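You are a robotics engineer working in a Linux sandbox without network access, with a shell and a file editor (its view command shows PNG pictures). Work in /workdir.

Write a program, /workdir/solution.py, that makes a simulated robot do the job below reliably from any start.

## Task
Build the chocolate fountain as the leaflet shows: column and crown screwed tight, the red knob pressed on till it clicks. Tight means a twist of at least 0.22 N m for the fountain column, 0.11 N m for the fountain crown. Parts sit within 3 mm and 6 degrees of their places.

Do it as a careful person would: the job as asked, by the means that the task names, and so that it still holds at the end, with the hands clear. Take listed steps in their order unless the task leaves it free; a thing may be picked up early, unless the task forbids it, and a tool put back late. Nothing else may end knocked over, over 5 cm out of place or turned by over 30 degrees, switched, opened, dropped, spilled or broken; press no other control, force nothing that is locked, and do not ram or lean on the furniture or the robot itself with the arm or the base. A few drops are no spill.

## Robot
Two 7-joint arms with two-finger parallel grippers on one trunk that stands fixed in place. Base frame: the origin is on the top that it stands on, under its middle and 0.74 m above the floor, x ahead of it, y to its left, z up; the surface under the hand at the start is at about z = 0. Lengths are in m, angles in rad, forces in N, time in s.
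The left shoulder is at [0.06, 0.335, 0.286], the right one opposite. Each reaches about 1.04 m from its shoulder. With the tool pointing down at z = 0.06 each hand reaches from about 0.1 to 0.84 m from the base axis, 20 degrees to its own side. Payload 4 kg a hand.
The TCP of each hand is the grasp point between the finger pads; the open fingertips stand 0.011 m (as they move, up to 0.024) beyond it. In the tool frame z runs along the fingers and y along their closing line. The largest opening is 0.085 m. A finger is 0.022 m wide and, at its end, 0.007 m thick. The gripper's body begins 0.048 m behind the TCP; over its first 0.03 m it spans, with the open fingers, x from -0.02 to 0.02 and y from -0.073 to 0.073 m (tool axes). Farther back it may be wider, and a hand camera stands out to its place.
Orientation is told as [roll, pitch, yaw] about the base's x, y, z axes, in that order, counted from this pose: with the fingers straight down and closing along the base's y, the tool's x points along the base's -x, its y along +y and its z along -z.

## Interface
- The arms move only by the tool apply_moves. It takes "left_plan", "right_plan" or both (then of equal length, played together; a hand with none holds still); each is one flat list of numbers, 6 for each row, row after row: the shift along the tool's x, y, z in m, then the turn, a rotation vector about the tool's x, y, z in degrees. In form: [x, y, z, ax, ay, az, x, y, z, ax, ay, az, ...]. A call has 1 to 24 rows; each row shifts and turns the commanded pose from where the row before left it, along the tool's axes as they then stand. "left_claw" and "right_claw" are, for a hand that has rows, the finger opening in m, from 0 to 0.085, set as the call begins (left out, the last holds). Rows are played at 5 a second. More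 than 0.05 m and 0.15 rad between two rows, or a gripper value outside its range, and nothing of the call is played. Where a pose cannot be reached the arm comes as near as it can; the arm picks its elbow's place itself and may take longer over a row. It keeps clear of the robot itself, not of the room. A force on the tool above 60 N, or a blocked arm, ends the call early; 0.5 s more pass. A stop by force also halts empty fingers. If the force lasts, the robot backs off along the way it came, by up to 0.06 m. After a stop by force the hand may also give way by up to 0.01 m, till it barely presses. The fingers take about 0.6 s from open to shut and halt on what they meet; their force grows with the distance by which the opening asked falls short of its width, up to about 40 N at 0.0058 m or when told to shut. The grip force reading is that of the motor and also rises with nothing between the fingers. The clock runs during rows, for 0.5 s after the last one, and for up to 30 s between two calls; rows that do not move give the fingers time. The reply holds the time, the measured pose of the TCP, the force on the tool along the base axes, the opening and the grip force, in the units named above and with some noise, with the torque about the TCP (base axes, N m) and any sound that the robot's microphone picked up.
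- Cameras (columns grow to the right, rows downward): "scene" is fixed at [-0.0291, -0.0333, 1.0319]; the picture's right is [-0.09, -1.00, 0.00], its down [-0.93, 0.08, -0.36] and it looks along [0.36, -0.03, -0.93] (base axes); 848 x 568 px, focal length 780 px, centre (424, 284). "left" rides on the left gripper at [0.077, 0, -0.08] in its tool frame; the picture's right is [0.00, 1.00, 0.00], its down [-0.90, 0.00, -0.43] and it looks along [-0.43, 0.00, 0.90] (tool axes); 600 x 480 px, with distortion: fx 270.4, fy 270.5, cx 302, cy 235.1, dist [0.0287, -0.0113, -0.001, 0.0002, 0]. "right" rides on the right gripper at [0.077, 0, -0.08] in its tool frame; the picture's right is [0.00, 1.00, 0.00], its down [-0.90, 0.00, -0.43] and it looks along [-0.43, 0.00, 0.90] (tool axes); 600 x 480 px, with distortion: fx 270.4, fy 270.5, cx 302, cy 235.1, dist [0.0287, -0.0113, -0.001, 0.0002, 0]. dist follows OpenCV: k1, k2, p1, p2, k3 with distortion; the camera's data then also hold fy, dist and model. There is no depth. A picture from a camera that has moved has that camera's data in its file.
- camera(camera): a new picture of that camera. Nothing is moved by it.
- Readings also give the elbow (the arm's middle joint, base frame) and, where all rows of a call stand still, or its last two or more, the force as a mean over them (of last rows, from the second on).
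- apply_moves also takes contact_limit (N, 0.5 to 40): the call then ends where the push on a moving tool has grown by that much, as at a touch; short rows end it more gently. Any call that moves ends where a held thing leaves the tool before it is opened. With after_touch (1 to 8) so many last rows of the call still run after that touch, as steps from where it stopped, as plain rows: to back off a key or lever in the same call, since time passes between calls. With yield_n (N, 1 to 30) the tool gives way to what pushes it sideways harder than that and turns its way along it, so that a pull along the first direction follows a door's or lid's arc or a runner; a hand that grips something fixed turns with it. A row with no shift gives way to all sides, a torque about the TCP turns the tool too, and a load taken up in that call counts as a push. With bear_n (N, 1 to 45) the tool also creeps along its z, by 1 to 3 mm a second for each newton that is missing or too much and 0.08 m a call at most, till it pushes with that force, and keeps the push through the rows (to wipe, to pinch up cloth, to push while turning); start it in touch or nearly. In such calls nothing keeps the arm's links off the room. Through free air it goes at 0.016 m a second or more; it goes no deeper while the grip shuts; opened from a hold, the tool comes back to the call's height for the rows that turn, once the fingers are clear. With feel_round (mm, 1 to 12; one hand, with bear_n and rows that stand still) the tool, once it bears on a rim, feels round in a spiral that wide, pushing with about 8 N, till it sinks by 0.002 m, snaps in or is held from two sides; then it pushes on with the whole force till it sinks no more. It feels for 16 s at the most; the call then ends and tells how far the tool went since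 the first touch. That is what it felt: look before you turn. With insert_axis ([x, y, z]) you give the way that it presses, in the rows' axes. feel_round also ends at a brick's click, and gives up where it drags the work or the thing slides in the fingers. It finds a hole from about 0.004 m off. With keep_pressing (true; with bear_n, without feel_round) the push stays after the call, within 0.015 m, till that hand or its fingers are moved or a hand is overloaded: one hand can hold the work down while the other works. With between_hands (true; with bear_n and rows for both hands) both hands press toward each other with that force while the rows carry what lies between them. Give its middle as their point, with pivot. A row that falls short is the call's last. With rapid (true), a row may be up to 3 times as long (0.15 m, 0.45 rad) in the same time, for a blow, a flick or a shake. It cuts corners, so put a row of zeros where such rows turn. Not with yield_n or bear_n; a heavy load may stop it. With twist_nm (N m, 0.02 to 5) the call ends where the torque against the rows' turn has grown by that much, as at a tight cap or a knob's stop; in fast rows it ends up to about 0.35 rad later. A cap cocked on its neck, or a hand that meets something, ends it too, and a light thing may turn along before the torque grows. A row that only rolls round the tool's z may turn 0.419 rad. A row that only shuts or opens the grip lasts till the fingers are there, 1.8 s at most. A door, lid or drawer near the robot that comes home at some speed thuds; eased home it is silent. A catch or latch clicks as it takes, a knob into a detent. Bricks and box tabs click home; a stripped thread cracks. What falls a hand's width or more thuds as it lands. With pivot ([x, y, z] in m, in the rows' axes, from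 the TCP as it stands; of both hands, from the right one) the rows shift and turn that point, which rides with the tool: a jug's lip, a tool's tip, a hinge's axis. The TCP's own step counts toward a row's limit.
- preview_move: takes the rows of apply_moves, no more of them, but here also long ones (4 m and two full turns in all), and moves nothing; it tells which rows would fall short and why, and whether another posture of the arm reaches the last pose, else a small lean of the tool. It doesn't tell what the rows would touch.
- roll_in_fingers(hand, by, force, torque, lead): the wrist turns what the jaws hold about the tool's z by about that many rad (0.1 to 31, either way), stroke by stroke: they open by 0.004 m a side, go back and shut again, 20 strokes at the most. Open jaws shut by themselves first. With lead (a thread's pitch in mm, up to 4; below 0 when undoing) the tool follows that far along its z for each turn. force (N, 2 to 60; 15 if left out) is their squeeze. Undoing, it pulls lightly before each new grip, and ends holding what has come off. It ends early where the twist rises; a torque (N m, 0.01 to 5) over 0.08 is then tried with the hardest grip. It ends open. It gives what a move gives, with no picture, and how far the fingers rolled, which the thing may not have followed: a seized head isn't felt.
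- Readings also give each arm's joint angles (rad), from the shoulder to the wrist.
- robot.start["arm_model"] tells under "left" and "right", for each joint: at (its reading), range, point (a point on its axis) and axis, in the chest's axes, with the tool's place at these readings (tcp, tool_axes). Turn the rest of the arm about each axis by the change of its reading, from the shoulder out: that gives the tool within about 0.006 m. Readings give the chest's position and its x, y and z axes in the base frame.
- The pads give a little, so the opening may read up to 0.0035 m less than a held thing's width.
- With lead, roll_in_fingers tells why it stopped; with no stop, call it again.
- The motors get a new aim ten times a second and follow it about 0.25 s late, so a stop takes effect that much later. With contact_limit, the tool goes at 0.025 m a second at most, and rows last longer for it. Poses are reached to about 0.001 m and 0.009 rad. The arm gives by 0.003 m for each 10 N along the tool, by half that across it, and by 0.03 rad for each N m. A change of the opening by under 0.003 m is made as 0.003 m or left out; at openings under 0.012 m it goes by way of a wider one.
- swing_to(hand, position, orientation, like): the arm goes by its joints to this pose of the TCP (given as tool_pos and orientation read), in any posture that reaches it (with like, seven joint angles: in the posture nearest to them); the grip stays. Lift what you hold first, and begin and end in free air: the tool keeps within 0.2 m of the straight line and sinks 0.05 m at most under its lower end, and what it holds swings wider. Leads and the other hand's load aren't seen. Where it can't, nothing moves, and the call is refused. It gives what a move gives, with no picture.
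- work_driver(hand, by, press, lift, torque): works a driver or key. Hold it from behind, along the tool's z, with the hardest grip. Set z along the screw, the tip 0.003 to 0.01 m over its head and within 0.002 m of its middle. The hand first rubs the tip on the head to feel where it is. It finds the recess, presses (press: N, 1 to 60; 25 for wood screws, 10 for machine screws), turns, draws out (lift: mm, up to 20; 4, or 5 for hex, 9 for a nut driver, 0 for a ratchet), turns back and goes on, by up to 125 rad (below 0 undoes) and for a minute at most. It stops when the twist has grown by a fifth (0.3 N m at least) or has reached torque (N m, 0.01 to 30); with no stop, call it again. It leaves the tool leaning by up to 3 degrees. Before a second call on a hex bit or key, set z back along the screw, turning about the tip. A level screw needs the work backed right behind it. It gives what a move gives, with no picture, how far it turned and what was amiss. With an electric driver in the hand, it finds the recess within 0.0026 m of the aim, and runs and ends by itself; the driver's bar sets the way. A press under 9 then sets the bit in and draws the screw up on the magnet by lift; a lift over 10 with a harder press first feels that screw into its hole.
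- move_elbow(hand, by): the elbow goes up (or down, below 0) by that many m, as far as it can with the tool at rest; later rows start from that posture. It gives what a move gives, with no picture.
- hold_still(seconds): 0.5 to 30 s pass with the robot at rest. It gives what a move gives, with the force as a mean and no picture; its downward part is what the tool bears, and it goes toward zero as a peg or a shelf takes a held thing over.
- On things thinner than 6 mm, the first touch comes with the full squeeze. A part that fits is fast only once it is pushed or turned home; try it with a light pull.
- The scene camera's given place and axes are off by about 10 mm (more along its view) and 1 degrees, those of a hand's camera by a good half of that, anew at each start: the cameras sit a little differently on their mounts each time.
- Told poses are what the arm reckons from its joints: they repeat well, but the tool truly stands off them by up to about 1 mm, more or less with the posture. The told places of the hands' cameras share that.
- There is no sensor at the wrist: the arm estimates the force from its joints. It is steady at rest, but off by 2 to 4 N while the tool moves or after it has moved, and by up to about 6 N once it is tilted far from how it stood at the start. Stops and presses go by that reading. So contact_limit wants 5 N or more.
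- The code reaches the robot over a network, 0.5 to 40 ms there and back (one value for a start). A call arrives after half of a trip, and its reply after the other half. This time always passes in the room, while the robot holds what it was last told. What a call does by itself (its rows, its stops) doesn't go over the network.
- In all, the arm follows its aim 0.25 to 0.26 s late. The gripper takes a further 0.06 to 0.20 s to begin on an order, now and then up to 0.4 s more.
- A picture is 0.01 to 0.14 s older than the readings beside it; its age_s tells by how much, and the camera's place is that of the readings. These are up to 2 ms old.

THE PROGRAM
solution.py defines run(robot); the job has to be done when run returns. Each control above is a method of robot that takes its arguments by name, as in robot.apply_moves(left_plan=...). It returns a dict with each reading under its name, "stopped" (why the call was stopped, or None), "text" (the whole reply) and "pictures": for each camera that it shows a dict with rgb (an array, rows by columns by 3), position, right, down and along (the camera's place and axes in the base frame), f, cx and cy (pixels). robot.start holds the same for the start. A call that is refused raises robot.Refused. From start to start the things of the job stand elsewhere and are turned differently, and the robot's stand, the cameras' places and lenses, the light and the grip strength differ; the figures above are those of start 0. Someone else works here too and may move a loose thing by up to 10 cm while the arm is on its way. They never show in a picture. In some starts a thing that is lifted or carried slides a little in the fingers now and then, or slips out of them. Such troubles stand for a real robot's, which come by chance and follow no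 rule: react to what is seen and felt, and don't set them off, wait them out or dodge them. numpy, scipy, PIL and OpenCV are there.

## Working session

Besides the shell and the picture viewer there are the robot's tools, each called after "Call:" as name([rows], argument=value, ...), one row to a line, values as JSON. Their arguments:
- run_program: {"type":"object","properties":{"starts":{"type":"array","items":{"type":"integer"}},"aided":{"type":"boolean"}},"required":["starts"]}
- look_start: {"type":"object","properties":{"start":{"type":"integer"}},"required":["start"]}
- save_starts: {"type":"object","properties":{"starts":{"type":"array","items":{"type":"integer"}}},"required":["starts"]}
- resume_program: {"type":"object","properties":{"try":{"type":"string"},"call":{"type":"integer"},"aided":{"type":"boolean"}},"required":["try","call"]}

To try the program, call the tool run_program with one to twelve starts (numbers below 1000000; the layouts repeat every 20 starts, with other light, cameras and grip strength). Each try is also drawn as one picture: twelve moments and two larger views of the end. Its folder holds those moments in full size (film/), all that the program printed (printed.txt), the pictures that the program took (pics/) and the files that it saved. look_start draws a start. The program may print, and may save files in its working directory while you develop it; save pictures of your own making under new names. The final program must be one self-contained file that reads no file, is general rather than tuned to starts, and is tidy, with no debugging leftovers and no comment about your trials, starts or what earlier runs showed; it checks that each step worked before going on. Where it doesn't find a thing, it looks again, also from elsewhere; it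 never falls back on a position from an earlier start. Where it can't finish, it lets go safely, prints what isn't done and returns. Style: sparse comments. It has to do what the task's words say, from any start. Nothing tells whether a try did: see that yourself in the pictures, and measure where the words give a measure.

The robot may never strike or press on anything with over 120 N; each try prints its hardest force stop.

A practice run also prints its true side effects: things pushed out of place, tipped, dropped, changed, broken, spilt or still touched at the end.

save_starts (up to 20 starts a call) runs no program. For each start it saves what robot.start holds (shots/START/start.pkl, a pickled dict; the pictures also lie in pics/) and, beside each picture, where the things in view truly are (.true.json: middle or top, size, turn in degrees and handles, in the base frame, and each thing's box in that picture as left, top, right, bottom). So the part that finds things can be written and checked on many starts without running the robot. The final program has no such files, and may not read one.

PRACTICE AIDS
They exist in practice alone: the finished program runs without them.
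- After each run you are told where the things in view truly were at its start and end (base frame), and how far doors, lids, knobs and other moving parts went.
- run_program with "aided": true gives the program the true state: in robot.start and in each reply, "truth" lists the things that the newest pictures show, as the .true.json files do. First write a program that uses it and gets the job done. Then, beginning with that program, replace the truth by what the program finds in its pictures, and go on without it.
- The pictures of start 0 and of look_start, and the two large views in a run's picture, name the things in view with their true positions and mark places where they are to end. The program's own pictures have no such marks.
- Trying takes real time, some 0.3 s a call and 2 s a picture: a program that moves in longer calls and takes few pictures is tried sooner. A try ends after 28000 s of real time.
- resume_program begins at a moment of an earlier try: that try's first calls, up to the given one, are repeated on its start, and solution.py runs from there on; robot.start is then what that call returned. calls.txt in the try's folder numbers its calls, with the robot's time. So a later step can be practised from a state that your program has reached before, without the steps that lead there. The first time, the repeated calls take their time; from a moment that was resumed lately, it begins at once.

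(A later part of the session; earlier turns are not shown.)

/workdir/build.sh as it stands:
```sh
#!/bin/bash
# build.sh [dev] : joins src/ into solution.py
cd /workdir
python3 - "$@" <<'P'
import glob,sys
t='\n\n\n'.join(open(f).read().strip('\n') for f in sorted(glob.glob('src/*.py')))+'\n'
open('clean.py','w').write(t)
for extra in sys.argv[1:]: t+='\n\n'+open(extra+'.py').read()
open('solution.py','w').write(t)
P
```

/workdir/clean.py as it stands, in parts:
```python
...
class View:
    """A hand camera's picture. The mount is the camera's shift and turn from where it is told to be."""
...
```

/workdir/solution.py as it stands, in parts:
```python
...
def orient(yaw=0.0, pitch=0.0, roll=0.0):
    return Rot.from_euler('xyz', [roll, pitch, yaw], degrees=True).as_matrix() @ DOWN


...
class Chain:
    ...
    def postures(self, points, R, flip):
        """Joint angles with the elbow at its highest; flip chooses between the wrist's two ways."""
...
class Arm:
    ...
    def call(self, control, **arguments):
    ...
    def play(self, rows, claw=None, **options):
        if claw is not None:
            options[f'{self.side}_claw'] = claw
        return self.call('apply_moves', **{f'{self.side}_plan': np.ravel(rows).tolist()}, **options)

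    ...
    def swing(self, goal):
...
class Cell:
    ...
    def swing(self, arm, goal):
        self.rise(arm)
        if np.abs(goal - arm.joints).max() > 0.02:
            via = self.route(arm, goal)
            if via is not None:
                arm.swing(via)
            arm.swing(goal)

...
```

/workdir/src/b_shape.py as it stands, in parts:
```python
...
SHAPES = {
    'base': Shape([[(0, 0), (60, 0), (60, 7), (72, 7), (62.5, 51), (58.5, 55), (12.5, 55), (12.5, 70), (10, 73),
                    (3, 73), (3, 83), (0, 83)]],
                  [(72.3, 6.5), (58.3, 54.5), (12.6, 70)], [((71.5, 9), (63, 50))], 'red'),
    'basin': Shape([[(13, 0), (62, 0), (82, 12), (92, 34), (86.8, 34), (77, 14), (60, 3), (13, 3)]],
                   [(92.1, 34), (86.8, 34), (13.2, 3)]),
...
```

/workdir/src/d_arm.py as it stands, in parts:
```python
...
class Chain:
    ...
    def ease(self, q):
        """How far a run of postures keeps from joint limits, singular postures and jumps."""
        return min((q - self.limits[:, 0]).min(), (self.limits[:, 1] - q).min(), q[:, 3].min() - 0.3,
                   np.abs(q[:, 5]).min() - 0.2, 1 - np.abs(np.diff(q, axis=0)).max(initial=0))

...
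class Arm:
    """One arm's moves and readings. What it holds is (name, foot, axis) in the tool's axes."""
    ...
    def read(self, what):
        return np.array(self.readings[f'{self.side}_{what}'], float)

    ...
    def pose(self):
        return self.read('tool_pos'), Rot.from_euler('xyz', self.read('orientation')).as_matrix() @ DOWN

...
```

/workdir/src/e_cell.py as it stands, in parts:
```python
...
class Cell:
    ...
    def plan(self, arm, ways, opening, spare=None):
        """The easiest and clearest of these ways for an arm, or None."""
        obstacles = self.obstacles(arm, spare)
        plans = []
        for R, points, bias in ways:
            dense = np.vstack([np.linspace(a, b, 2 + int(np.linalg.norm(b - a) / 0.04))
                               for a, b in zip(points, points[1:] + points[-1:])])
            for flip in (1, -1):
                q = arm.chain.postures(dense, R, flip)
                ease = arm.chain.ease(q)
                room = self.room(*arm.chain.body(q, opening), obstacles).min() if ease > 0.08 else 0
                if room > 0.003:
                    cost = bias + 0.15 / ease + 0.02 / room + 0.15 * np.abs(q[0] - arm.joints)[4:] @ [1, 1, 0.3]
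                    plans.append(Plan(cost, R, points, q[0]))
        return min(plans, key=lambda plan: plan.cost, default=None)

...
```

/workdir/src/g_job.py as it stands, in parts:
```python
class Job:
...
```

```bash
cd /workdir; python3 - <<'E'
s=open('src/d_arm.py').read()
s=s.replace("""        return min((q - self.limits[:, 0]).min(), (self.limits[:, 1] - q).min(), q[:, 3].min() - 0.3,
                   np.abs(q[:, 5]).min() - 0.2, 1 - np.abs(np.diff(q, axis=0)).max(initial=0))""","""        limits = np.minimum(q - self.limits[:, 0], self.limits[:, 1] - q) * [1, 1, 1, 2.5, 1, 1, 1]
        return min(limits.min(), q[:, 3].min() - 0.3, np.abs(q[:, 5]).min() - 0.2, 1 - np.abs(np.diff(q, axis=0)).max())""")
open('src/d_arm.py','w').write(s)
s=open('src/e_cell.py').read()
s=s.replace("0.02 / room","0.03 / room")
open('src/e_cell.py','w').write(s)
E
cat > dev.py <<'E'
import pickle, sys, time, traceback
np.set_printoptions(precision=4, suppress=True, linewidth=220)
_LONG = {'base':'fountain base','basin':'fountain basin','column':'fountain column','auger':'fountain auger','large tier':'large fountain tier','middle tier':'middle fountain tier','small tier':'small fountain tier','crown':'fountain crown','knob':'auger knob'}
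_D = dict(n=0, looks=[], fits=[], truth={}, depth=0, t0=time.process_time(), job=None)
def _who(k=2, n=3):
    f = sys._getframe(k); out = []
    while f and len(out) < n:
        if f.f_code.co_name not in ('call', 'play', 'line', '<lambda>', '<listcomp>', '<dictcomp>', '_wrapped', '_fit', '_detect', 'build', '_look'): out.append(f.f_code.co_name)
        f = f.f_back
    return '<'.join(out)
class _Robot:
    def __init__(s, r): s.r, s.start, s.Refused = r, r.start, r.Refused
    def __getattr__(s, name):
        def _wrapped(**k):
            try: r = getattr(s.r, name)(**k)
            except s.r.Refused as e:
                print('REFUSED', name, e, k if name != 'apply_moves' else ''); raise
            _D['n'] += 1
            if name == 'camera':
                _D['truth'] = {t['name']: t for t in r.get('truth', [])}; _D['pic'] = r['pictures'][k['camera']]
            elif name != 'hold_still':
                h = k.get('hand') or ('left' if 'left_plan' in k else 'right')
                extra = [l[:110] for l in r['text'].split('\n') if not l.startswith(('time:', 'left_', 'right_', 'chest', 'left joints', 'right joints'))]
                dq = ' dq %.2f' % np.abs(np.array(r[h + '_joint angles']) - k['like']).max() if 'like' in k else ''
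                print('  #%d %.0fs %s %s p%s o%s F%s w%.4f q%s%s %s' % (_D['n'], r['time'], h[0], _who(), np.array(r[h + '_tool_pos']), np.degrees(r[h + '_orientation']).round(1), r[h + '_wrist_force'], r[h + '_grip_width'], np.round(r[h + '_joint angles'], 1), dq, ('>> ' + str(extra)) if extra else ''))
            return r
        return _wrapped
_look0, _fit0, _detect0, _mount0, _run0 = Arm.look, fit, detect, solve_mount, run
def _look(self):
    v = _look0(self); v.index = len(_D['looks']); v.truth = _D['truth']
    P = dict(_D['pic']); P['rgb'] = cv2.imencode('.png', np.asarray(P['rgb']))[1]
    _D['looks'].append(dict(side=self.side, picture=P, tool=v.tool, opening=v.opening, mount=self.mount.copy(), truth=_D['truth'], call=_D['n'], who=_who()))
    return v
Arm.look = _look
def _name(shape): return next((n for n, s in SHAPES.items() if s is shape), 'stack%d' % len(getattr(shape, 'sections')))
def _report(kind, views, shape, start, pose, score, others, extra):
    n = _name(shape); err = ''
    t = views[-1].truth.get(_LONG.get(n, 'fountain base'))
    if t and pose is not None:
        h = SHAPES.get(n, SHAPES['base']).height
        err = ' err %s tilt %s' % (((pose[0] + pose[1] * h / 2 - t['centre']) * 1000).round(1), t['tilt'])
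    print('     %s v%s %s %s: %.2f %s%s' % (kind, [v.index for v in views] if len(views) < 3 else 'all', _who(3, 2), n, score, '' if pose is None else '%s ax%s' % (pose[0], pose[1][:2].round(3)), err))
    _D['fits'].append(dict(kind=kind, views=[v.index for v in views], mount=[getattr(v, 'used', None) for v in views], name=n, start=start, pose=pose, score=score, others=[(_name(s), p) for s, p in others], extra=extra, who=_who(3, 2), built=dict(_D['job'].cell.built)))
def _fit(views, shape, pose, spread, others=(), pivot=0.0):
    r = _fit0(views, shape, pose, spread, others, pivot)
    if not _D['depth'] and 'survey' not in _who(2, 1): _report('fit', views, shape, pose, *r, others, (spread, pivot))
    return r
def _detect(views, shape, middle, half, z, taken=(), doubt=0.001):
    _D['depth'] += 1
    r = _detect0(views, shape, middle, half, z, taken, doubt)
    _D['depth'] -= 1
    _report('det', views, shape, middle, *r, taken, (half, z, doubt))
    return r
def solve_mount(sightings, mount):
    r = _mount0(sightings, mount); print('     mount', len(sightings), (r[0][:3] * 1000).round(1), np.degrees(r[0][3:]).round(2), 'misfit %.2f' % r[1]); return r
_remount0 = View.remount
def _remount(self, mount): self.used = mount; _remount0(self, mount)
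View.remount = _remount
fit, detect = _fit, _detect
_init0 = Job.__init__
def _init(self, robot): _init0(self, robot); _D['job'] = self
Job.__init__ = _init
for _m in ('put_on', 'screw', 'press'):
    def _mk(f, m):
        def _wrapped(self, name):
            print('==', m, name, 'cpu %.0f' % (time.process_time() - _D['t0']))
            c = self.cell
            _D.setdefault('states', {})[_D['n']] = dict(step=(m, name), places=dict(c.places), built=dict(c.built), far=c.far, left=c.left, fixtures=c.fixtures, mounts=[a.mount for a in c.arms], held=[a.held for a in c.arms], parked=[a.parked for a in c.arms], arm=c.arms.index(self.arm), steps=len(self.steps))
            return f(self, name)
        return _wrapped
    setattr(Job, _m, _mk(getattr(Job, _m), _m))
def run(robot):
    try: _run0(_Robot(robot))
    except Exception: traceback.print_exc(file=sys.stdout)
    finally:
        pickle.dump({k: _D.get(k) for k in ('looks', 'fits', 'states')}, open('log.pkl', 'wb'))
        print('calls', _D['n'], 'looks', len(_D['looks']), 'cpu %.0f' % (time.process_time() - _D['t0']))
E
./build.sh dev; python3 tp.py | cut -c1-260
```

```text
0 bas l-21 -45>105 e0.57 r47 | col l0 135>105 e0.52 r55 | aug r0 -165>-105 e0.33 r94 | lar r65 -90>-75 e0.12 r38 | mid r65 -60>-75 e0.14 r19F | sma r65 -135>-90 e0.34 r222F | cro l-20 120>15 e0.37 r55 | kno l-20 165>0 e0.47 r50 1.7
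1 bas l-21 -45>120 e0.56 r47 | col l0 -165>105 e0.55 r75 | aug l0 165>135 e0.44 r82 | lar l65 60>60 e0.59 r31 | mid r65 -60>-75 e0.22 r19F | sma r65 -120>-75 e0.31 r231F | cro l-20 120>-120 e0.27 r57 | kno l-20 165>-120 e0.45 r49 1.7
2 bas l-21 -45>150 e0.56 r47 | col l0 180>105 e0.58 r73 | aug l0 150>135 e0.45 r79 | lar l65 75>60 e0.44 r38 | mid r65 -45>-60 e0.19 r20F | sma r65 -120>-75 e0.33 r229F | cro l-20 -150>-120 e0.24 r48 | kno l-20 165>-120 e0.34 r49 1.6
3 bas l-21 -45>135 e0.54 r47 | col l0 165>90 e0.57 r75 | aug l0 165>135 e0.44 r106 | lar l65 60>75 e0.58 r31 | mid r65 -45>-75 e0.25 r25F | sma r65 -90>-75 e0.28 r230F | cro l-20 -135>-120 e0.26 r54 | kno l-20 165>-105 e0.21 r49 1.4
4 bas l-21 -45>150 e0.53 r47 | col l0 165>105 e0.53 r75 | aug l0 150>120 e0.44 r78 | lar l65 60>60 e0.51 r41 | mid l65 30>60 e0.35 r17 | sma r65 -135>-75 e0.32 r229F | cro l-20 120>-120 e0.33 r57 | kno l-20 165>-120 e0.47 r49 1.8
5 bas l-21 -45>105 e0.56 r47 | col l0 -165>135 e0.50 r72 | aug r0 -150>-105 e0.33 r92 | lar r65 60>-75 e0.11 r39 | mid l65 90>75 e0.29 r33F | sma r65 -150>-90 e0.39 r227F | cro l-20 120>0 e0.40 r57 | kno l-20 165>0 e0.46 r49 1.8
6 bas l-21 -45>-120 e0.53 r47 | col l0 165>105 e0.58 r75 | aug l0 150>120 e0.44 r85 | lar l65 75>75 e0.38 r43 | mid r65 -60>-60 e0.33 r20F | sma l65 45>60 e0.60 r72 | cro l-20 -135>-165 e0.32 r54 | kno l-20 165>-120 e0.28 r49 1.5
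7 bas l-21 -45>-90 e0.56 r47 | col l0 165>90 e0.58 r75 | aug l0 150>105 e0.45 r97 | lar l65 75>60 e0.46 r40 | mid r65 -60>-60 e0.27 r19F | sma r65 -120>-60 e0.33 r226F | cro l-20 -150>-120 e0.22 r43 | kno l-20 165>-120 e0.34 r49 1.9
8 bas l-21 -45>-90 e0.63 r47 | col l0 -165>120 e0.57 r69 | aug l0 165>120 e0.45 r85 | lar l65 75>60 e0.60 r25 | mid r65 -60>-75 e0.16 r19F | sma r65 -150>-75 e0.29 r220F | cro l-35 -150>-135 e0.38 r47 | kno l-20 135>-135 e0.42 r47 2.0
9 bas l-21 -45>120 e0.53 r47 | col l0 -165>90 e0.54 r72 | aug l0 165>135 e0.44 r90 | lar r65 -90>-75 e0.12 r35 | mid l65 105>75 e0.24 r33F | sma r65 -135>-75 e0.36 r226F | cro l-20 120>-120 e0.30 r58 | kno l-20 165>-105 e0.47 r48 1.7
10 bas l-21 -60>105 e0.50 r32 | col l0 -135>-150 e0.48 r52 | aug r0 -75>-105 e0.39 r87 | lar r65 75>-75 e0.18 r37 | mid r65 -120>-75 e0.31 r13F | sma r65 -150>-90 e0.44 r229F | cro r-35 135>105 e0.61 r38 | kno r0 -15>-120 e0.46 r54 1.8
11 bas l-21 -45>135 e0.56 r47 | col l0 -150>90 e0.58 r64 | aug l0 165>135 e0.45 r87 | lar r65 -105>-90 e0.36 r30F | mid r65 -60>-75 e0.28 r19F | sma r65 -120>-75 e0.30 r225F | cro l-20 -150>-120 e0.22 r44 | kno l-20 165>-105 e0.34 r49 1.6
12 bas l-21 -45>135 e0.56 r48 | col l0 165>90 e0.58 r75 | aug l0 165>135 e0.45 r101 | lar l65 60>75 e0.73 r28 | mid r65 -45>-75 e0.18 r26F | sma r65 -105>-75 e0.28 r232F | cro l-20 -150>-120 e0.22 r44 | kno l-20 165>-105 e0.34 r49 1.6
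13 bas l-21 -45>-120 e0.56 r47 | col l0 165>90 e0.59 r75 | aug l0 150>105 e0.44 r83 | lar l65 60>75 e0.73 r34 | mid r65 -45>-60 e0.17 r26F | sma l65 45>60 e0.67 r51 | cro l-35 -150>-120 e0.33 r45 | kno l-20 165>-120 e0.32 r49 1.6
14 bas l-21 -45>120 e0.58 r47 | col l0 135>90 e0.58 r53 | aug l0 180>135 e0.45 r104 | lar r65 105>-75 e0.49 r32F | mid r65 90>-75 e0.23 r69F | sma r65 -135>-75 e0.32 r234F | cro l-20 -165>-105 e0.28 r37 | kno l-20 165>15 e0.37 r51 1.7
15 bas l-21 -45>135 e0.53 r47 | col l0 -165>90 e0.58 r74 | aug l0 165>135 e0.44 r93 | lar l65 60>75 e0.62 r18 | mid r65 -45>-75 e0.24 r22F | sma r65 -90>-75 e0.32 r219F | cro l-20 -135>-120 e0.32 r55 | kno l-20 165>-105 e0.28 r49 1.5
16 bas l-21 -45>120 e0.53 r47 | col l0 165>90 e0.53 r72 | aug l0 165>135 e0.44 r93 | lar r65 -120>-75 e0.38 r30F | mid r65 -75>-75 e0.26 r20F | sma r65 -120>-75 e0.30 r234F | cro l-20 120>-120 e0.33 r57 | kno l-20 165>0 e0.47 r49 1.7
17 bas l-21 -45>120 e0.53 r47 | col l0 165>120 e0.53 r75 | aug l0 150>135 e0.44 r91 | lar l65 60>60 e0.55 r40 | mid r65 -60>-75 e0.20 r19F | sma r65 -135>-75 e0.33 r225F | cro l-20 120>-120 e0.33 r57 | kno l-20 165>-120 e0.47 r49 1.7
18 bas l-21 -45>120 e0.53 r47 | col l0 -150>90 e0.53 r54 | aug l0 180>135 e0.44 r73 | lar r65 -90>-75 e0.14 r39 | mid r65 -60>-75 e0.16 r19F | sma r65 -120>-75 e0.34 r226F | cro l-20 120>15 e0.33 r57 | kno l-20 165>15 e0.47 r49 1.7
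19 bas l-21 -45>120 e0.53 r47 | col l0 -165>105 e0.53 r75 | aug l0 165>135 e0.44 r80 | lar l65 75>60 e0.69 r19 | mid r65 -60>-75 e0.17 r19F | sma r65 -120>-75 e0.34 r233F | cro l-20 120>-120 e0.33 r56 | kno l-20 165>-105 e0.47 r49 1.7
dict_values([array([-0.669, -0.16 ,  0.   ,  1.545, -0.   ,  1.757,  0.669]), array([ 0.105, -0.278, -0.   ,  1.628,  0.   ,  1.792, -0.106])])
```

Call:
run_program(starts=[0], aided=true)

```text
start 0: the program ran to its end; ended at 185 s after 103 calls; force stops 0; side effects: fountain column is still touched; picture: runs/015_start0/film.png
truly, at the start (base frame, m): fountain base middle [0.412, -0.098, 0.042], turned -91.0 degrees; fountain basin middle [0.404, 0.218, 0.021], turned -92.0 degrees; fountain auger middle [0.329, 0.07, 0.097], turned -92.0 degrees; large fountain tier middle [0.432, -0.391, 0.02], turned -91.0 degrees; middle fountain tier middle [0.303, -0.265, 0.02], turned -91.0 degrees; small fountain tier middle [0.287, -0.41, 0.02], turned -91.0 degrees; fountain column middle [0.439, 0.066, 0.079], turned -92.0 degrees; fountain crown middle [0.263, 0.262, 0.019], turned -92.0 degrees; auger knob middle [0.259, 0.162, 0.016], turned -92.0 degrees; leaflet middle [0.644, -0.198, 0.133], turned -89.0 degrees; tier tray middle [0.372, -0.336, 0.006], turned -91.0 degrees; basin tray middle [0.363, 0.174, 0.017], turned -92.0 degrees
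truly, at the end (base frame, m): fountain base middle [0.412, -0.098, 0.042], turned -91.0 degrees; fountain basin middle [0.412, -0.098, 0.072], turned 53.0 degrees; fountain auger middle [0.329, 0.07, 0.097], turned -92.0 degrees; large fountain tier middle [0.432, -0.391, 0.02], turned -91.0 degrees; middle fountain tier middle [0.303, -0.265, 0.02], turned -91.0 degrees; small fountain tier middle [0.287, -0.41, 0.02], turned -91.0 degrees; fountain column middle [0.44, 0.066, 0.427], turned -93.0 degrees; fountain crown middle [0.263, 0.262, 0.019], turned -92.0 degrees; auger knob middle [0.259, 0.162, 0.016], turned -92.0 degrees
1] o[  -0.1    0.2 -150. ] F[1.5, 1.1, -0.4] w0.0601 q[ 0.6  0.5  0.   1.6 -0.   1.  -1.1] 
  #88 169s l go<settle<pick p[0.4383 0.0664 0.1919] o[   0.1   -0.6 -150. ] F[1.5, 1.4, 0.1] w0.0601 q[ 0.6  0.5  0.   1.6 -0.   1.  -1.1] 
  #89 170s l go<settle<pick p[0.4394 0.0668 0.192 ] o[   0.     0.2 -150. ] F[1.6, 1.4, -0.5] w0.0601 q[ 0.6  0.5  0.   1.6 -0.   1.  -1.1] 
  #90 171s l go<settle<pick p[0.4378 0.0651 0.1932] o[   0.1   -0.5 -150. ] F[1.6, 1.5, -0.3] w0.0601 q[ 0.6  0.5  0.   1.6 -0.   1.  -1.1] 
  #91 173s l go<pick<put_on p[0.4392 0.0672 0.1486] o[  -0.2    0.1 -150. ] F[-0.9, -0.1, -0.6] w0.0601 q[ 0.6  0.5  0.   1.7 -0.   0.9 -1.1] 
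     fit v[17] locate<pick column: 0.63 [0.4381 0.0659 0.0039] ax[0.005 0.001] err [-0.5  0.  -0.6] tilt 0
  #94 175s l go<settle<pick p[0.4389 0.0657 0.1483] o[   0.2   -0.1 -150. ] F[-0.1, 0.2, -1.8] w0.0601 q[ 0.6  0.5  0.   1.7 -0.   0.9 -1.1] 
  #95 176s l go<settle<pick p[0.4388 0.0657 0.15  ] o[   0.3   -0.2 -150. ] F[-0.8, -0.3, -1.7] w0.0601 q[ 0.6  0.5  0.   1.7 -0.   0.9 -1.1] 
  #96 176s l go<settle<pick p[0.439  0.0667 0.149 ] o[  -0.2    0.1 -150. ] F[-0.3, -0.2, -1.3] w0.0601 q[ 0.6  0.5  0.   1.7 -0.   0.9 -1.1] 
  #97 177s l go<settle<pick p[0.4386 0.0658 0.1496] o[   0.    -0.5 -150. ] F[0.4, 0.1, -1.3] w0.0601 q[ 0.6  0.5  0.   1.7 -0.   0.9 -1.1] 
  #98 179s l grip<pick<put_on p[0.4387 0.0662 0.15  ] o[   0.    -0.4 -150. ] F[-0.2, -0.2, -1.3] w0.0335 q[ 0.6  0.5  0.   1.7 -0.   0.9 -1.1] 
  #99 180s l go<pick<put_on p[0.4392 0.0661 0.1844] o[   0.    -0.4 -150. ] F[1.4, 2.2, -3.1] w0.0335 q[ 0.6  0.5  0.   1.6 -0.   1.  -1.1] 
     fit v[18] in_hand<pick column: 0.62 [0.4398 0.0664 0.0388] ax[-0.006 -0.   ] err [-0.7 -0.7 -0.7] tilt 0
  #102 183s l go<rise<pick p[0.4389 0.0662 0.3566] o[   0.2    0.  -150. ] F[0.5, 0.5, -1.7] w0.0335 q[ 0.6  0.4  0.   1.3 -0.   1.5 -1.1] 
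While trying to put on the column: the left arm cannot get there.
  #103 185s l go<rise<back_off p[0.4388 0.0652 0.5014] o[   0.2    0.  -150.1] F[1.7, 2.2, -3.7] w0.0331 q[ 0.6  0.4  0.   0.6 -0.   2.1 -1.1] >> ['left hand out of reach, approached as far as the arm can: row 5 (row 5: joint 6 at its end (1 is at the should']
Stopped: the left hand did not get through: out of reach. Not done: put on the column, screw the column tight, put on the auger, put on the large tier, put on the middle tier, put on the small tier, put on the crown, screw the crown tight, put on the knob, press the knob home.
calls 103 looks 19 cpu 32
```

```bash
cd /workdir; cut -c1-250 runs/015_start0/printed.txt | head -130
```

```text
  #1 5s l swing<swing<park p[0.3547 0.2533 0.3906] o[ 0.  -4.7 90.5] F[1.7, -0.2, -2.2] w0.0852 q[-0.   0.  -0.4  1.6  0.1  1.6  1.2] dq 0.07 
  #2 9s l swing<swing<park p[0.25   0.3089 0.4502] o[ -0.1   0.1 180. ] F[0.8, 0.1, -1.6] w0.0852 q[ 0.1 -0.3 -0.   1.6  0.   1.8 -0.1] dq 0.01 
  #3 12s r swing<swing<travel p[ 0.3861 -0.2533  0.2619] o[-11.1   3.5  -4.2] F[-0.2, 0.0, -0.3] w0.0852 q[-0.1  0.3 -0.6  1.8  0.3  1.3  2.5] dq 0.00 
  #4 14s r swing<swing<travel p[ 0.3121 -0.2436  0.3   ] o[ -0.1   0.  -15.1] F[-1.6, -0.9, -1.3] w0.0852 q[ 0.3 -0.1 -0.   2.   0.   1.3  2.6] dq 0.02 
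     det v[0] circle_base<survey base: 0.66 [ 0.4131 -0.1014 -0.0082] ax[-0. -0.] err [ 1.1 -3.4 -8.7] tilt 0
  #7 20s r swing<swing<travel p[ 0.3275 -0.046   0.2403] o[ -0.2   0.  -59.7] F[-0.5, -0.9, -0.1] w0.0852 q[ 0.8  0.3 -0.1  1.8  0.   1.1  1.3] dq 0.07 
     det v[1] circle_base<survey base: 0.63 [ 0.4102 -0.1011 -0.0091] ax[-0.    -0.001] err [-1.8 -3.2 -9.6] tilt 0
  #10 25s r swing<swing<travel p[ 0.3428 -0.0243  0.3402] o[   0.     0.1 -119.8] F[-0.2, 0.1, 0.7] w0.0852 q[ 0.8  0.2  0.   1.5 -0.   1.4  0.2] dq 0.03 
     det v[2] circle_base<survey base: 0.67 [ 0.4105 -0.0993 -0.0089] ax[-0.  0.] err [-1.5 -1.3 -9.4] tilt 0
  #13 29s r swing<swing<travel p[ 0.347  -0.249   0.3002] o[  -0.2   -0.1 -179.9] F[-0.2, -0.2, -0.4] w0.0852 q[ 0.3 -0.   0.1  1.9 -0.   1.3 -0.3] dq 0.07 
     det v[3] circle_base<survey base: 0.63 [ 0.4141 -0.0981 -0.0088] ax[-0.    -0.001] err [ 2.1 -0.1 -9.3] tilt 0
  #16 38s r swing<swing<travel p[ 0.329  -0.0569  0.2606] o[-0.1 -0.2 90.3] F[0.1, -1.6, 0.4] w0.0852 q[ 0.8  0.2 -0.   1.8  0.   1.2 -2.4] dq 0.03 
     det v[4] circle_base<survey base: 0.64 [ 0.4143 -0.1011 -0.0091] ax[0. 0.] err [ 2.3 -3.1 -9.6] tilt 0
     mount 5 [ 2.7  4.7 -6.9] [ 0.11 -0.   -0.52] misfit 0.22
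  #19 44s r swing<swing<park p[ 0.3862 -0.3086  0.3612] o[  0.1   0.1 135.1] F[0.1, -0.2, 1.3] w0.0852 q[ 0.2  0.   0.2  1.7 -0.   1.5 -0.8] dq 0.19 
  #20 49s r swing<swing<park p[ 0.251  -0.4789  0.4499] o[  0.    0.2 180. ] F[0.1, -0.2, 0.6] w0.0852 q[-0.6 -0.2  0.1  1.5  0.   1.8  0.7] dq 0.09 
  #21 52s l swing<swing<travel p[0.3209 0.2245 0.3061] o[ 23.3 -39.5 115.8] F[3.4, 0.1, 2.6] w0.0852 q[ 0.4  0.5 -0.1  1.5  0.1  1.9  0.5] dq 0.01 
  #22 59s l swing<swing<travel p[0.3117 0.1489 0.3003] o[ 0.1  0.1 -0.1] F[-0.3, -0.4, -2.7] w0.0852 q[ 0.5  0.  -0.1  1.9  0.   1.3  2.5] dq 0.12 
     det v[5] circle_base<survey base: 0.47 [ 0.4211 -0.1026 -0.0026] ax[-0.    -0.017] err [ 9.1 -5.3 -3.1] tilt 0
  #25 65s l swing<swing<travel p[ 0.3275 -0.0536  0.2396] o[ 0.3 -0.1 60. ] F[1.9, 2.2, -0.1] w0.0852 q[ 0.9  0.4 -0.   1.5  0.   1.2  1.1] dq 0.02 
     det v[6] circle_base<survey base: 0.58 [ 0.4257 -0.0922 -0.0082] ax[0. 0.] err [13.7  5.8 -8.7] tilt 0
  #28 71s l swing<swing<travel p[ 0.3429 -0.0746  0.3402] o[  0.    0.2 120. ] F[1.9, 0.8, -1.8] w0.0852 q[ 1.   0.4  0.   1.2 -0.   1.5  0.1] dq 0.01 
     det v[7] circle_base<survey base: 0.50 [ 0.4127 -0.0841 -0.0039] ax[-0. -0.] err [ 0.7 13.9 -4.4] tilt 0
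  #31 75s l swing<swing<travel p[0.347  0.1491 0.3005] o[   0.2    0.1 -179.8] F[0.5, -1.3, -1.5] w0.0852 q[ 0.6  0.1 -0.   1.8  0.   1.3 -0.6] dq 0.01 
     det v[8] circle_base<survey base: 0.53 [ 0.3987 -0.0919 -0.0079] ax[-0. -0.] err [-13.3   6.1  -8.4] tilt 0
  #34 83s l swing<swing<travel p[ 0.3293 -0.0429  0.2603] o[  0.    0.2 -90. ] F[0.6, 1.2, 0.3] w0.0852 q[ 1.   0.4  0.   1.5 -0.   1.2 -2.5] dq 0.03 
     det v[9] circle_base<survey base: 0.48 [ 0.4034 -0.1112 -0.0069] ax[-0.  0.] err [ -8.6 -13.2  -7.4] tilt 0
     mount 5 [  8.3  -9.1 -11.7] [-0.14  0.01 -0.18] misfit 0.27
     det vall survey<run base: 0.53 [ 0.4123 -0.0991 -0.0003] ax[-0.002 -0.003] err [ 0.3 -1.3 -0.8] tilt 0
     det vall survey<run basin: 0.57 [0.4039 0.2172 0.0026] ax[ 0.    -0.001] err [-0.1 -0.8 -1.4] tilt 0
     det vall survey<run column: 0.53 [0.4391 0.0657 0.0039] ax[0.001 0.001] err [ 0.2 -0.2 -0.6] tilt 0
     det vall survey<run auger: 0.51 [0.3292 0.0692 0.0065] ax[0.001 0.002] err [ 0.3 -0.6 -0.5] tilt 0
     det vall survey<run large tier: 0.57 [ 0.4321 -0.3935  0.003 ] ax[0.    0.007] err [ 0.1 -2.4 -1. ] tilt 0
     det vall survey<run middle tier: 0.75 [ 0.3031 -0.2664  0.0031] ax[-0.  0.] err [ 0.1 -1.4 -0.9] tilt 0
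     det vall survey<run small tier: 0.62 [ 0.2866 -0.4118  0.0034] ax[0. 0.] err [-0.4 -1.8 -0.6] tilt 0
     det vall survey<run crown: 0.50 [0.2628 0.2617 0.0022] ax[ 0. -0.] err [-0.2 -0.3 -2.3] tilt 0
     det vall survey<run knob: 0.69 [0.2589 0.1617 0.0018] ax[-0. -0.] err [-0.1 -0.3 -2.7] tilt 0
     mount 23 [ 2.7  4.3 -6.8] [ 0.05 -0.01 -0.57] misfit 0.20
     mount 29 [  7.8  -9.5 -11.9] [-0.27  0.09 -0.17] misfit 0.28
== put_on basin cpu 29
  #37 108s l swing<swing<travel p[0.4415 0.1138 0.2431] o[-10.3   1.5 -67.6] F[2.3, -3.0, 1.0] w0.0852 q[ 0.5  0.5  0.   1.5 -0.1  1.3 -2.3] dq 0.02 
  #38 110s l swing<swing<travel p[0.4785 0.2903 0.2346] o[-21.5   0.1 -44.8] F[1.3, -0.3, -1.5] w0.0852 q[-0.1  0.5  0.   1.5 -0.3  1.5 -2.2] dq 0.03 
  #39 112s l grip<pick<put_on p[0.4787 0.2902 0.2358] o[-21.4   0.1 -44.9] F[1.1, 0.0, -1.4] w0.0256 q[-0.1  0.5  0.   1.5 -0.3  1.5 -2.2] 
  #40 113s l go<pick<put_on p[0.4778 0.2909 0.0753] o[-21.1   0.2 -45. ] F[1.6, 0.1, 1.8] w0.0256 q[-0.1  0.7  0.   1.7 -0.3  1.1 -2.1] 
     fit v[10] locate<pick basin: 0.81 [0.4039 0.2168 0.0044] ax[0.002 0.002] err [-0.1 -1.1  0.4] tilt 0
  #43 115s l go<settle<pick p[0.4782 0.2916 0.0788] o[-21.4  -0.2 -45. ] F[0.8, 0.0, 0.2] w0.0256 q[-0.1  0.7  0.   1.6 -0.3  1.1 -2.1] 
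  #44 116s l go<settle<pick p[0.4783 0.2917 0.0787] o[-21.4  -0.1 -45. ] F[0.6, -0.2, 0.4] w0.0256 q[-0.1  0.7  0.   1.6 -0.3  1.1 -2.1] 
  #45 117s l go<settle<pick p[0.4779 0.2902 0.0776] o[-21.    0.2 -45. ] F[1.3, 0.2, 0.9] w0.0256 q[-0.1  0.7  0.   1.7 -0.3  1.1 -2.1] 
  #46 117s l go<settle<pick p[0.4782 0.2915 0.0788] o[-21.    0.2 -45. ] F[0.8, -0.1, 0.5] w0.0256 q[-0.1  0.7  0.   1.6 -0.3  1.1 -2.1] 
  #47 119s l go<pick<put_on p[0.4679 0.2813 0.0446] o[-21.6  -0.1 -45. ] F[1.9, -0.9, 1.2] w0.0256 q[-0.1  0.8  0.   1.7 -0.3  1.  -2.1] 
     fit v[11] locate<pick basin: 0.81 [0.404  0.2167 0.0044] ax[0.002 0.003] err [ 0.  -1.3  0.4] tilt 0
  #50 121s l go<settle<pick p[0.4691 0.2823 0.0444] o[-21.5  -0.1 -45. ] F[1.3, -1.6, -0.1] w0.0256 q[-0.1  0.8  0.   1.7 -0.3  1.  -2.1] 
  #51 122s l go<settle<pick p[0.469  0.2808 0.0441] o[-21.1   0.2 -45. ] F[1.2, -2.0, -0.1] w0.0256 q[-0.1  0.8  0.   1.7 -0.3  1.  -2.1] 
  #52 123s l go<settle<pick p[0.4692 0.2819 0.0439] o[-21.1   0.2 -45. ] F[1.6, -2.0, 0.3] w0.0256 q[-0.1  0.8  0.   1.7 -0.3  1.  -2.1] 
  #53 124s l go<settle<pick p[0.4681 0.282  0.0453] o[-21.5  -0.1 -45. ] F[1.2, -0.9, 0.1] w0.0256 q[-0.1  0.8  0.   1.7 -0.3  1.  -2.1] 
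  #54 125s l grip<pick<put_on p[0.4682 0.2815 0.0452] o[-21.3  -0.1 -45. ] F[0.9, -1.6, 0.7] w0.0068 q[-0.1  0.8  0.   1.7 -0.3  1.  -2.1] 
  #55 126s l go<pick<put_on p[0.4686 0.2812 0.0805] o[-21.3   0.3 -45. ] F[0.5, 0.1, -3.5] w0.0068 q[-0.   0.7  0.   1.7 -0.3  1.  -2.1] 
     fit v[12] in_hand<pick basin: 0.83 [0.4038 0.2183 0.0395] ax[0.009 0.002] err [-0.  -0.7  0.5] tilt 0
  #58 129s l go<rise<pick p[0.468  0.282  0.2524] o[-21.3   0.2 -45. ] F[1.1, 0.5, -2.7] w0.0068 q[-0.   0.5  0.   1.5 -0.3  1.5 -2.2] 
  #59 130s l go<rise<swing p[0.4681 0.2818 0.3065] o[-21.4   0.3 -45. ] F[0.2, 0.3, -4.1] w0.0068 q[-0.   0.4  0.   1.3 -0.3  1.6 -2.3] 
  #60 134s l swing<swing<travel p[0.3934 0.0662 0.5276] o[  10.8   13.  -137. ] F[0.7, 0.6, -4.6] w0.0068 q[ 0.7  0.2 -0.2  1.   0.3  1.8 -1.5] dq 0.05 
  #61 137s l swing<swing<travel p[0.181 0.046 0.778] o[ 16.7  48.6 158.5] F[0.2, 2.5, -6.3] w0.0068 q[ 1.4 -0.1 -0.4  0.6  0.8  1.9 -0.8] dq 0.09 
  #62 141s l swing<swing<travel p[ 0.3084 -0.0469  0.3065] o[-20.8   0.  105.3] F[0.2, 0.4, -3.0] w0.0068 q[ 1.2  0.3 -0.   1.5  0.4  1.3 -0. ] dq 0.04 
     fit v[13] in_hand<put_on basin: 0.61 [ 0.3958 -0.0237  0.2638] ax[ 0.015 -0.034] err [ 0.1  0.7 -0.2] tilt 2
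     fit v[13] locate<put_on base: 0.55 [ 0.4127 -0.0983 -0.0015] ax[ 0.    -0.004] err [ 0.8 -0.4 -2. ] tilt 0
  #65 143s l go<settle<line_up p[ 0.3237 -0.1212  0.3606] o[-21.2   2.  105.1] F[0.8, 2.5, -4.8] w0.0060 q[ 1.2  0.4 -0.   1.2  0.4  1.5  0. ] 
  #66 144s l go<settle<line_up p[ 0.3245 -0.1195  0.3605] o[-21.2   2.1 105.1] F[0.2, 2.3, -4.5] w0.0060 q[ 1.2  0.4 -0.   1.2  0.4  1.5  0. ] 
  #67 145s l go<settle<line_up p[ 0.3245 -0.1207  0.3597] o[-21.2   2.1 105.1] F[0.7, 2.2, -4.2] w0.0060 q[ 1.2  0.4 -0.   1.2  0.4  1.5  0. ] 
  #68 145s l go<settle<line_up p[ 0.3253 -0.1201  0.3606] o[-20.8   2.1 105.6] F[0.2, 0.7, -5.0] w0.0060 q[ 1.2  0.4 -0.   1.2  0.4  1.5  0. ] 
  #69 147s l go<lower<put_on p[ 0.3253 -0.1209  0.1342] o[-20.9   2.3 105.5] F[-1.5, 2.7, -3.3] w0.0060 q[ 1.3  0.6  0.   1.6  0.5  0.9 -0.3] 
     fit v[14] in_hand<put_on basin: 0.67 [ 0.414  -0.0988  0.0917] ax[ 0.007 -0.028] err [ 0.1  0.7 -0.3] tilt 2
  #72 149s l go<settle<line_up p[ 0.3234 -0.1192  0.1353] o[-21.    4.  105.5] F[0.8, 0.8, -4.5] w0.0060 q[ 1.3  0.6  0.   1.7  0.5  0.8 -0.3] 
  #73 150s l go<settle<line_up p[ 0.3248 -0.119   0.1341] o[-21.    4.  105.6] F[0.2, 1.3, -3.8] w0.0060 q[ 1.3  0.6  0.   1.7  0.5  0.8 -0.3] 
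  #74 151s l go<settle<line_up p[ 0.3236 -0.1192  0.1355] o[-20.6   4.  105.6] F[1.0, 1.7, -3.6] w0.0060 q[ 1.3  0.6  0.   1.7  0.5  0.8 -0.3] 
  #75 152s l go<settle<line_up p[ 0.3245 -0.1195  0.1355] o[-20.9   3.7 105.6] F[0.5, 2.4, -3.2] w0.0060 q[ 1.3  0.6  0.   1.6  0.5  0.8 -0.3] 
  #76 155s l lower<insert<put_on p[ 0.3237 -0.1185  0.0977] o[-21.    3.8 105.6] F[0.3, 3.8, -3.1] w0.0060 q[ 1.3  0.7  0.   1.7  0.5  0.8 -0.3] >> ['stopped in row 11 (left hand): the force on the tool changed by as much as was asked; the commanded 
  #77 156s l release<put_on<run p[ 0.3238 -0.1187  0.0984] o[-21.    3.8 105.6] F[0.4, 3.7, -2.0] w0.0260 q[ 1.3  0.7  0.   1.7  0.5  0.8 -0.3] 
  #78 157s l go<release<put_on p[ 0.3101 -0.1196  0.1324] o[-20.9   3.9 105.6] F[0.3, 1.9, -3.3] w0.0260 q[ 1.3  0.6  0.   1.7  0.5  0.8 -0.3] 
     fit v[15] release<put_on basin: 0.77 [ 0.4128 -0.098   0.0544] ax[-0.  0.] err [ 0.8  0.  -0.6] tilt 0
== put_on column cpu 31
  #81 160s l go<rise<swing p[ 0.3111 -0.1196  0.2359] o[-20.9   3.8 105.6] F[0.1, 0.7, -2.4] w0.0260 q[ 1.3  0.5 -0.   1.5  0.4  1.1 -0.2] 
  #82 164s l swing<swing<travel p[0.4385 0.0653 0.2355] o[  -0.2   -0.2 -150. ] F[0.7, 0.4, -1.1] w0.0260 q[ 0.6  0.4  0.   1.5 -0.   1.2 -1.1] dq 0.02 
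  #83 166s l grip<pick<put_on p[0.4385 0.0653 0.2354] o[  -0.2   -0.2 -150. ] F[0.6, 0.5, -1.1] w0.0601 q[ 0.6  0.4  0.   1.5 -0.   1.2 -1.1] 
  #84 166s l go<pick<put_on p[0.4394 0.0652 0.1921] o[   0.4   -0.2 -150. ] F[1.6, 1.6, -0.2] w0.0601 q[ 0.6  0.5  0.   1.6 -0.   1.  -1.1] 
     fit v[16] locate<pick column: 0.64 [0.4384 0.0658 0.0039] ax[0.002 0.001] err [-0.5 -0.1 -0.6] tilt 0
  #87 168s l go<settle<pick p[0.4391 0.0655 0.1921] o[  -0.1    0.2 -150. ] F[1.5, 1.1, -0.4] w0.0601 q[ 0.6  0.5  0.   1.6 -0.   1.  -1.1] 
  #88 169s l go<settle<pick p[0.4383 0.0664 0.1919] o[   0.1   -0.6 -150. ] F[1.5, 1.4, 0.1] w0.0601 q[ 0.6  0.5  0.   1.6 -0.   1.  -1.1] 
  #89 170s l go<settle<pick p[0.4394 0.0668 0.192 ] o[   0.     0.2 -150. ] F[1.6, 1.4, -0.5] w0.0601 q[ 0.6  0.5  0.   1.6 -0.   1.  -1.1] 
  #90 171s l go<settle<pick p[0.4378 0.0651 0.1932] o[   0.1   -0.5 -150. ] F[1.6, 1.5, -0.3] w0.0601 q[ 0.6  0.5  0.   1.6 -0.   1.  -1.1] 
  #91 173s l go<pick<put_on p[0.4392 0.0672 0.1486] o[  -0.2    0.1 -150. ] F[-0.9, -0.1, -0.6] w0.0601 q[ 0.6  0.5  0.   1.7 -0.   0.9 -1.1] 
     fit v[17] locate<pick column: 0.63 [0.4381 0.0659 0.0039] ax[0.005 0.001] err [-0.5  0.  -0.6] tilt 0
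  #94 175s l go<settle<pick p[0.4389 0.0657 0.1483] o[   0.2   -0.1 -150. ] F[-0.1, 0.2, -1.8] w0.0601 q[ 0.6  0.5  0.   1.7 -0.   0.9 -1.1] 
  #95 176s l go<settle<pick p[0.4388 0.0657 0.15  ] o[   0.3   -0.2 -150. ] F[-0.8, -0.3, -1.7] w0.0601 q[ 0.6  0.5  0.   1.7 -0.   0.9 -1.1] 
  #96 176s l go<settle<pick p[0.439  0.0667 0.149 ] o[  -0.2    0.1 -150. ] F[-0.3, -0.2, -1.3] w0.0601 q[ 0.6  0.5  0.   1.7 -0.   0.9 -1.1] 
  #97 177s l go<settle<pick p[0.4386 0.0658 0.1496] o[   0.    -0.5 -150. ] F[0.4, 0.1, -1.3] w0.0601 q[ 0.6  0.5  0.   1.7 -0.   0.9 -1.1] 
  #98 179s l grip<pick<put_on p[0.4387 0.0662 0.15  ] o[   0.    -0.4 -150. ] F[-0.2, -0.2, -1.3] w0.0335 q[ 0.6  0.5  0.   1.7 -0.   0.9 -1.1] 
  #99 180s l go<pick<put_on p[0.4392 0.0661 0.1844] o[   0.    -0.4 -150. ] F[1.4, 2.2, -3.1] w0.0335 q[ 0.6  0.5  0.   1.6 -0.   1.  -1.1] 
     fit v[18] in_hand<pick column: 0.62 [0.4398 0.0664 0.0388] ax[-0.006 -0.   ] err [-0.7 -0.7 -0.7] tilt 0
  #102 183s l go<rise<pick p[0.4389 0.0662 0.3566] o[   0.2    0.  -150. ] F[0.5, 0.5, -1.7] w0.0335 q[ 0.6  0.4  0.   1.3 -0.   1.5 -1.1] 
While trying to put on the column: the left arm cannot get there.
  #103 185s l go<rise<back_off p[0.4388 0.0652 0.5014] o[   0.2    0.  -150.1] F[1.7, 2.2, -3.7] w0.0331 q[ 0.6  0.4  0.   0.6 -0.   2.1 -1.1] >> ['left hand out of reach, approached as far as the arm can: row 5 (row 5: joint 6 at its end (1 is at th
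Stopped: the left hand did not get through: out of reach. Not done: put on the column, screw the column tight, put on the auger, put on the large tier, put on the middle tier, put on the small tier, put on the crown, screw the crown tight, put on the
calls 103 looks 19 cpu 32
```

```bash
cd /workdir; cat > exp1.py <<'E'
def run(robot):
    job=Job(robot); arm=job.cell.arms[0]
    arm.swing(arm.chain.postures(np.array([[0.4,-0.1,0.25]]),orient(-90),1)[0])
    p0,R0=arm.pose; c=np.zeros(3)
    def show(tag):
        p,R=arm.pose
        print(tag,'cmd',c,'meas-cmd',((p-p0)*1000-c).round(1),'rot',np.degrees(Rot.from_matrix(R@R0.T).as_rotvec()).round(2),'q',arm.joints)
    for k in range(3): arm.call('hold_still',seconds=0.5); show('hold')
    for k in range(3): arm.play(np.zeros((1,6))); show('zero')
    for d in [(0.3,0,0)]*4+[(-0.3,0,0)]*4+[(0,0.3,0)]*4+[(0,-0.3,0)]*4+[(1,0,0)]*2+[(-1,0,0)]*2+[(0,0,-1)]*3+[(0,0,1)]*3+[(0,0,-10)]*3+[(0,0,10)]*3+[(0,10,0),(0,-10,0)]*2:
        c=c+d; arm.play([np.r_[np.array(d)@R0/1000,0,0,0]]); show('move')
    for k in range(3): arm.call('hold_still',seconds=1); show('hold')
    for d in [(0,0,-10)]*3:
        c=c+d; arm.play([np.r_[np.array(d)@R0/10000,0,0,0]]*10); show('slow')
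    for k in range(2): arm.play(np.zeros((5,6))); show('zero5')
E
./build.sh exp1; echo "np.set_printoptions(precision=4,suppress=True,linewidth=200)" >> solution.py
```

```text
(no output)
```

Call:
run_program(starts=[0])

```text
start 0: the program ran to its end; ended at 52 s after 52 calls; force stops 0; side effects: none; picture: runs/016_start0/film.png
truly, at the start (base frame, m): fountain base middle [0.412, -0.098, 0.042], turned -91.0 degrees; fountain basin middle [0.404, 0.218, 0.021], turned -92.0 degrees; fountain auger middle [0.329, 0.07, 0.097], turned -92.0 degrees; large fountain tier middle [0.432, -0.391, 0.02], turned -91.0 degrees; middle fountain tier middle [0.303, -0.265, 0.02], turned -91.0 degrees; small fountain tier middle [0.287, -0.41, 0.02], turned -91.0 degrees; fountain column middle [0.439, 0.066, 0.079], turned -92.0 degrees; fountain crown middle [0.263, 0.262, 0.019], turned -92.0 degrees; auger knob middle [0.259, 0.162, 0.016], turned -92.0 degrees; leaflet middle [0.644, -0.198, 0.133], turned -89.0 degrees; tier tray middle [0.372, -0.336, 0.006], turned -91.0 degrees; basin tray middle [0.363, 0.174, 0.017], turned -92.0 degrees
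truly, at the end (base frame, m): fountain base middle [0.412, -0.098, 0.042], turned -91.0 degrees; fountain basin middle [0.404, 0.218, 0.021], turned -92.0 degrees; fountain auger middle [0.329, 0.07, 0.097], turned -92.0 degrees; large fountain tier middle [0.432, -0.391, 0.02], turned -91.0 degrees; middle fountain tier middle [0.303, -0.265, 0.02], turned -91.0 degrees; small fountain tier middle [0.287, -0.41, 0.02], turned -91.0 degrees; fountain column middle [0.439, 0.066, 0.079], turned -92.0 degrees; fountain crown middle [0.263, 0.262, 0.019], turned -92.0 degrees; auger knob middle [0.259, 0.162, 0.016], turned -92.0 degrees; leaflet middle [0.644, -0.198, 0.133], turned -89.0 degrees; basin tray middle [0.363, 0.174, 0.017], turned -92.0 degrees; tier tray middle [0.372, -0.336, 0.006], turned -91.0 degrees
 1.698  0.012  1.141  0.962]
move cmd [ 0. -0. -1.] meas-cmd [ 0.  -0.2 -0.8] rot [0.   0.11 0.  ] q [ 0.562  0.3   -0.042  1.696  0.012  1.145  0.962]
move cmd [ 0. -0.  0.] meas-cmd [-0.3 -0.4 -1.1] rot [0.   0.11 0.  ] q [ 0.562  0.298 -0.042  1.695  0.012  1.148  0.962]
move cmd [  0.  -0. -10.] meas-cmd [ 0.1 -0.2 -0.8] rot [0.   0.11 0.  ] q [ 0.56   0.311 -0.044  1.714  0.014  1.119  0.962]
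move cmd [  0.  -0. -20.] meas-cmd [ 0.3 -0.2 -0.8] rot [0.   0.11 0.  ] q [ 0.56   0.321 -0.045  1.733  0.014  1.087  0.96 ]
move cmd [  0.  -0. -30.] meas-cmd [-0.1 -0.3 -0.8] rot [0.   0.11 0.  ] q [ 0.56   0.332 -0.045  1.752  0.016  1.056  0.958]
move cmd [  0.  -0. -20.] meas-cmd [ 0.  -0.4 -0.7] rot [0. 0. 0.] q [ 0.559  0.319 -0.047  1.735  0.016  1.086  0.96 ]
move cmd [  0.  -0. -10.] meas-cmd [-0.4 -0.6 -1.3] rot [0.   0.11 0.  ] q [ 0.557  0.309 -0.049  1.717  0.016  1.115  0.96 ]
move cmd [ 0. -0.  0.] meas-cmd [-0.5 -0.5 -0.4] rot [0. 0. 0.] q [ 0.557  0.297 -0.051  1.695  0.014  1.148  0.96 ]
move cmd [ 0. 10.  0.] meas-cmd [ 0.  -0.4 -0.4] rot [-0.11  0.11  0.  ] q [ 0.572  0.312 -0.054  1.676  0.017  1.155  0.937]
move cmd [0. 0. 0.] meas-cmd [-0.4 -0.3 -0.7] rot [0.   0.11 0.  ] q [ 0.553  0.298 -0.052  1.695  0.014  1.147  0.958]
move cmd [ 0. 10.  0.] meas-cmd [-0.4  0.4 -0.8] rot [-0.11  0.11  0.  ] q [ 0.572  0.312 -0.058  1.674  0.019  1.155  0.934]
move cmd [0. 0. 0.] meas-cmd [ 0.1 -0.2 -0.9] rot [0.   0.11 0.  ] q [ 0.552  0.298 -0.054  1.695  0.016  1.147  0.958]
hold cmd [0. 0. 0.] meas-cmd [ 0.1  0.1 -1.1] rot [0.   0.11 0.  ] q [ 0.553  0.3   -0.054  1.693  0.016  1.147  0.956]
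hold cmd [0. 0. 0.] meas-cmd [ 0.1  0.1 -1.1] rot [0.   0.11 0.  ] q [ 0.553  0.3   -0.054  1.693  0.016  1.147  0.956]
hold cmd [0. 0. 0.] meas-cmd [ 0.1  0.1 -1.1] rot [0.   0.11 0.  ] q [ 0.553  0.3   -0.054  1.693  0.016  1.147  0.956]
slow cmd [  0.   0. -10.] meas-cmd [-0.4 -0.5 -0.7] rot [0.   0.11 0.  ] q [ 0.552  0.311 -0.056  1.714  0.017  1.117  0.956]
slow cmd [  0.   0. -20.] meas-cmd [ 0.  -0.1 -0.9] rot [0.   0.11 0.  ] q [ 0.552  0.321 -0.058  1.733  0.019  1.087  0.955]
slow cmd [  0.   0. -30.] meas-cmd [ 0.  -0.3 -0.8] rot [0.   0.11 0.  ] q [ 0.552  0.333 -0.058  1.752  0.021  1.058  0.955]
zero5 cmd [  0.   0. -30.] meas-cmd [ 0.1 -0.2 -0.5] rot [0.   0.11 0.  ] q [ 0.552  0.332 -0.058  1.752  0.021  1.058  0.955]
zero5 cmd [  0.   0. -30.] meas-cmd [ 0.1 -0.2 -0.5] rot [0.   0.11 0.  ] q [ 0.552  0.332 -0.058  1.752  0.021  1.058  0.955]
```

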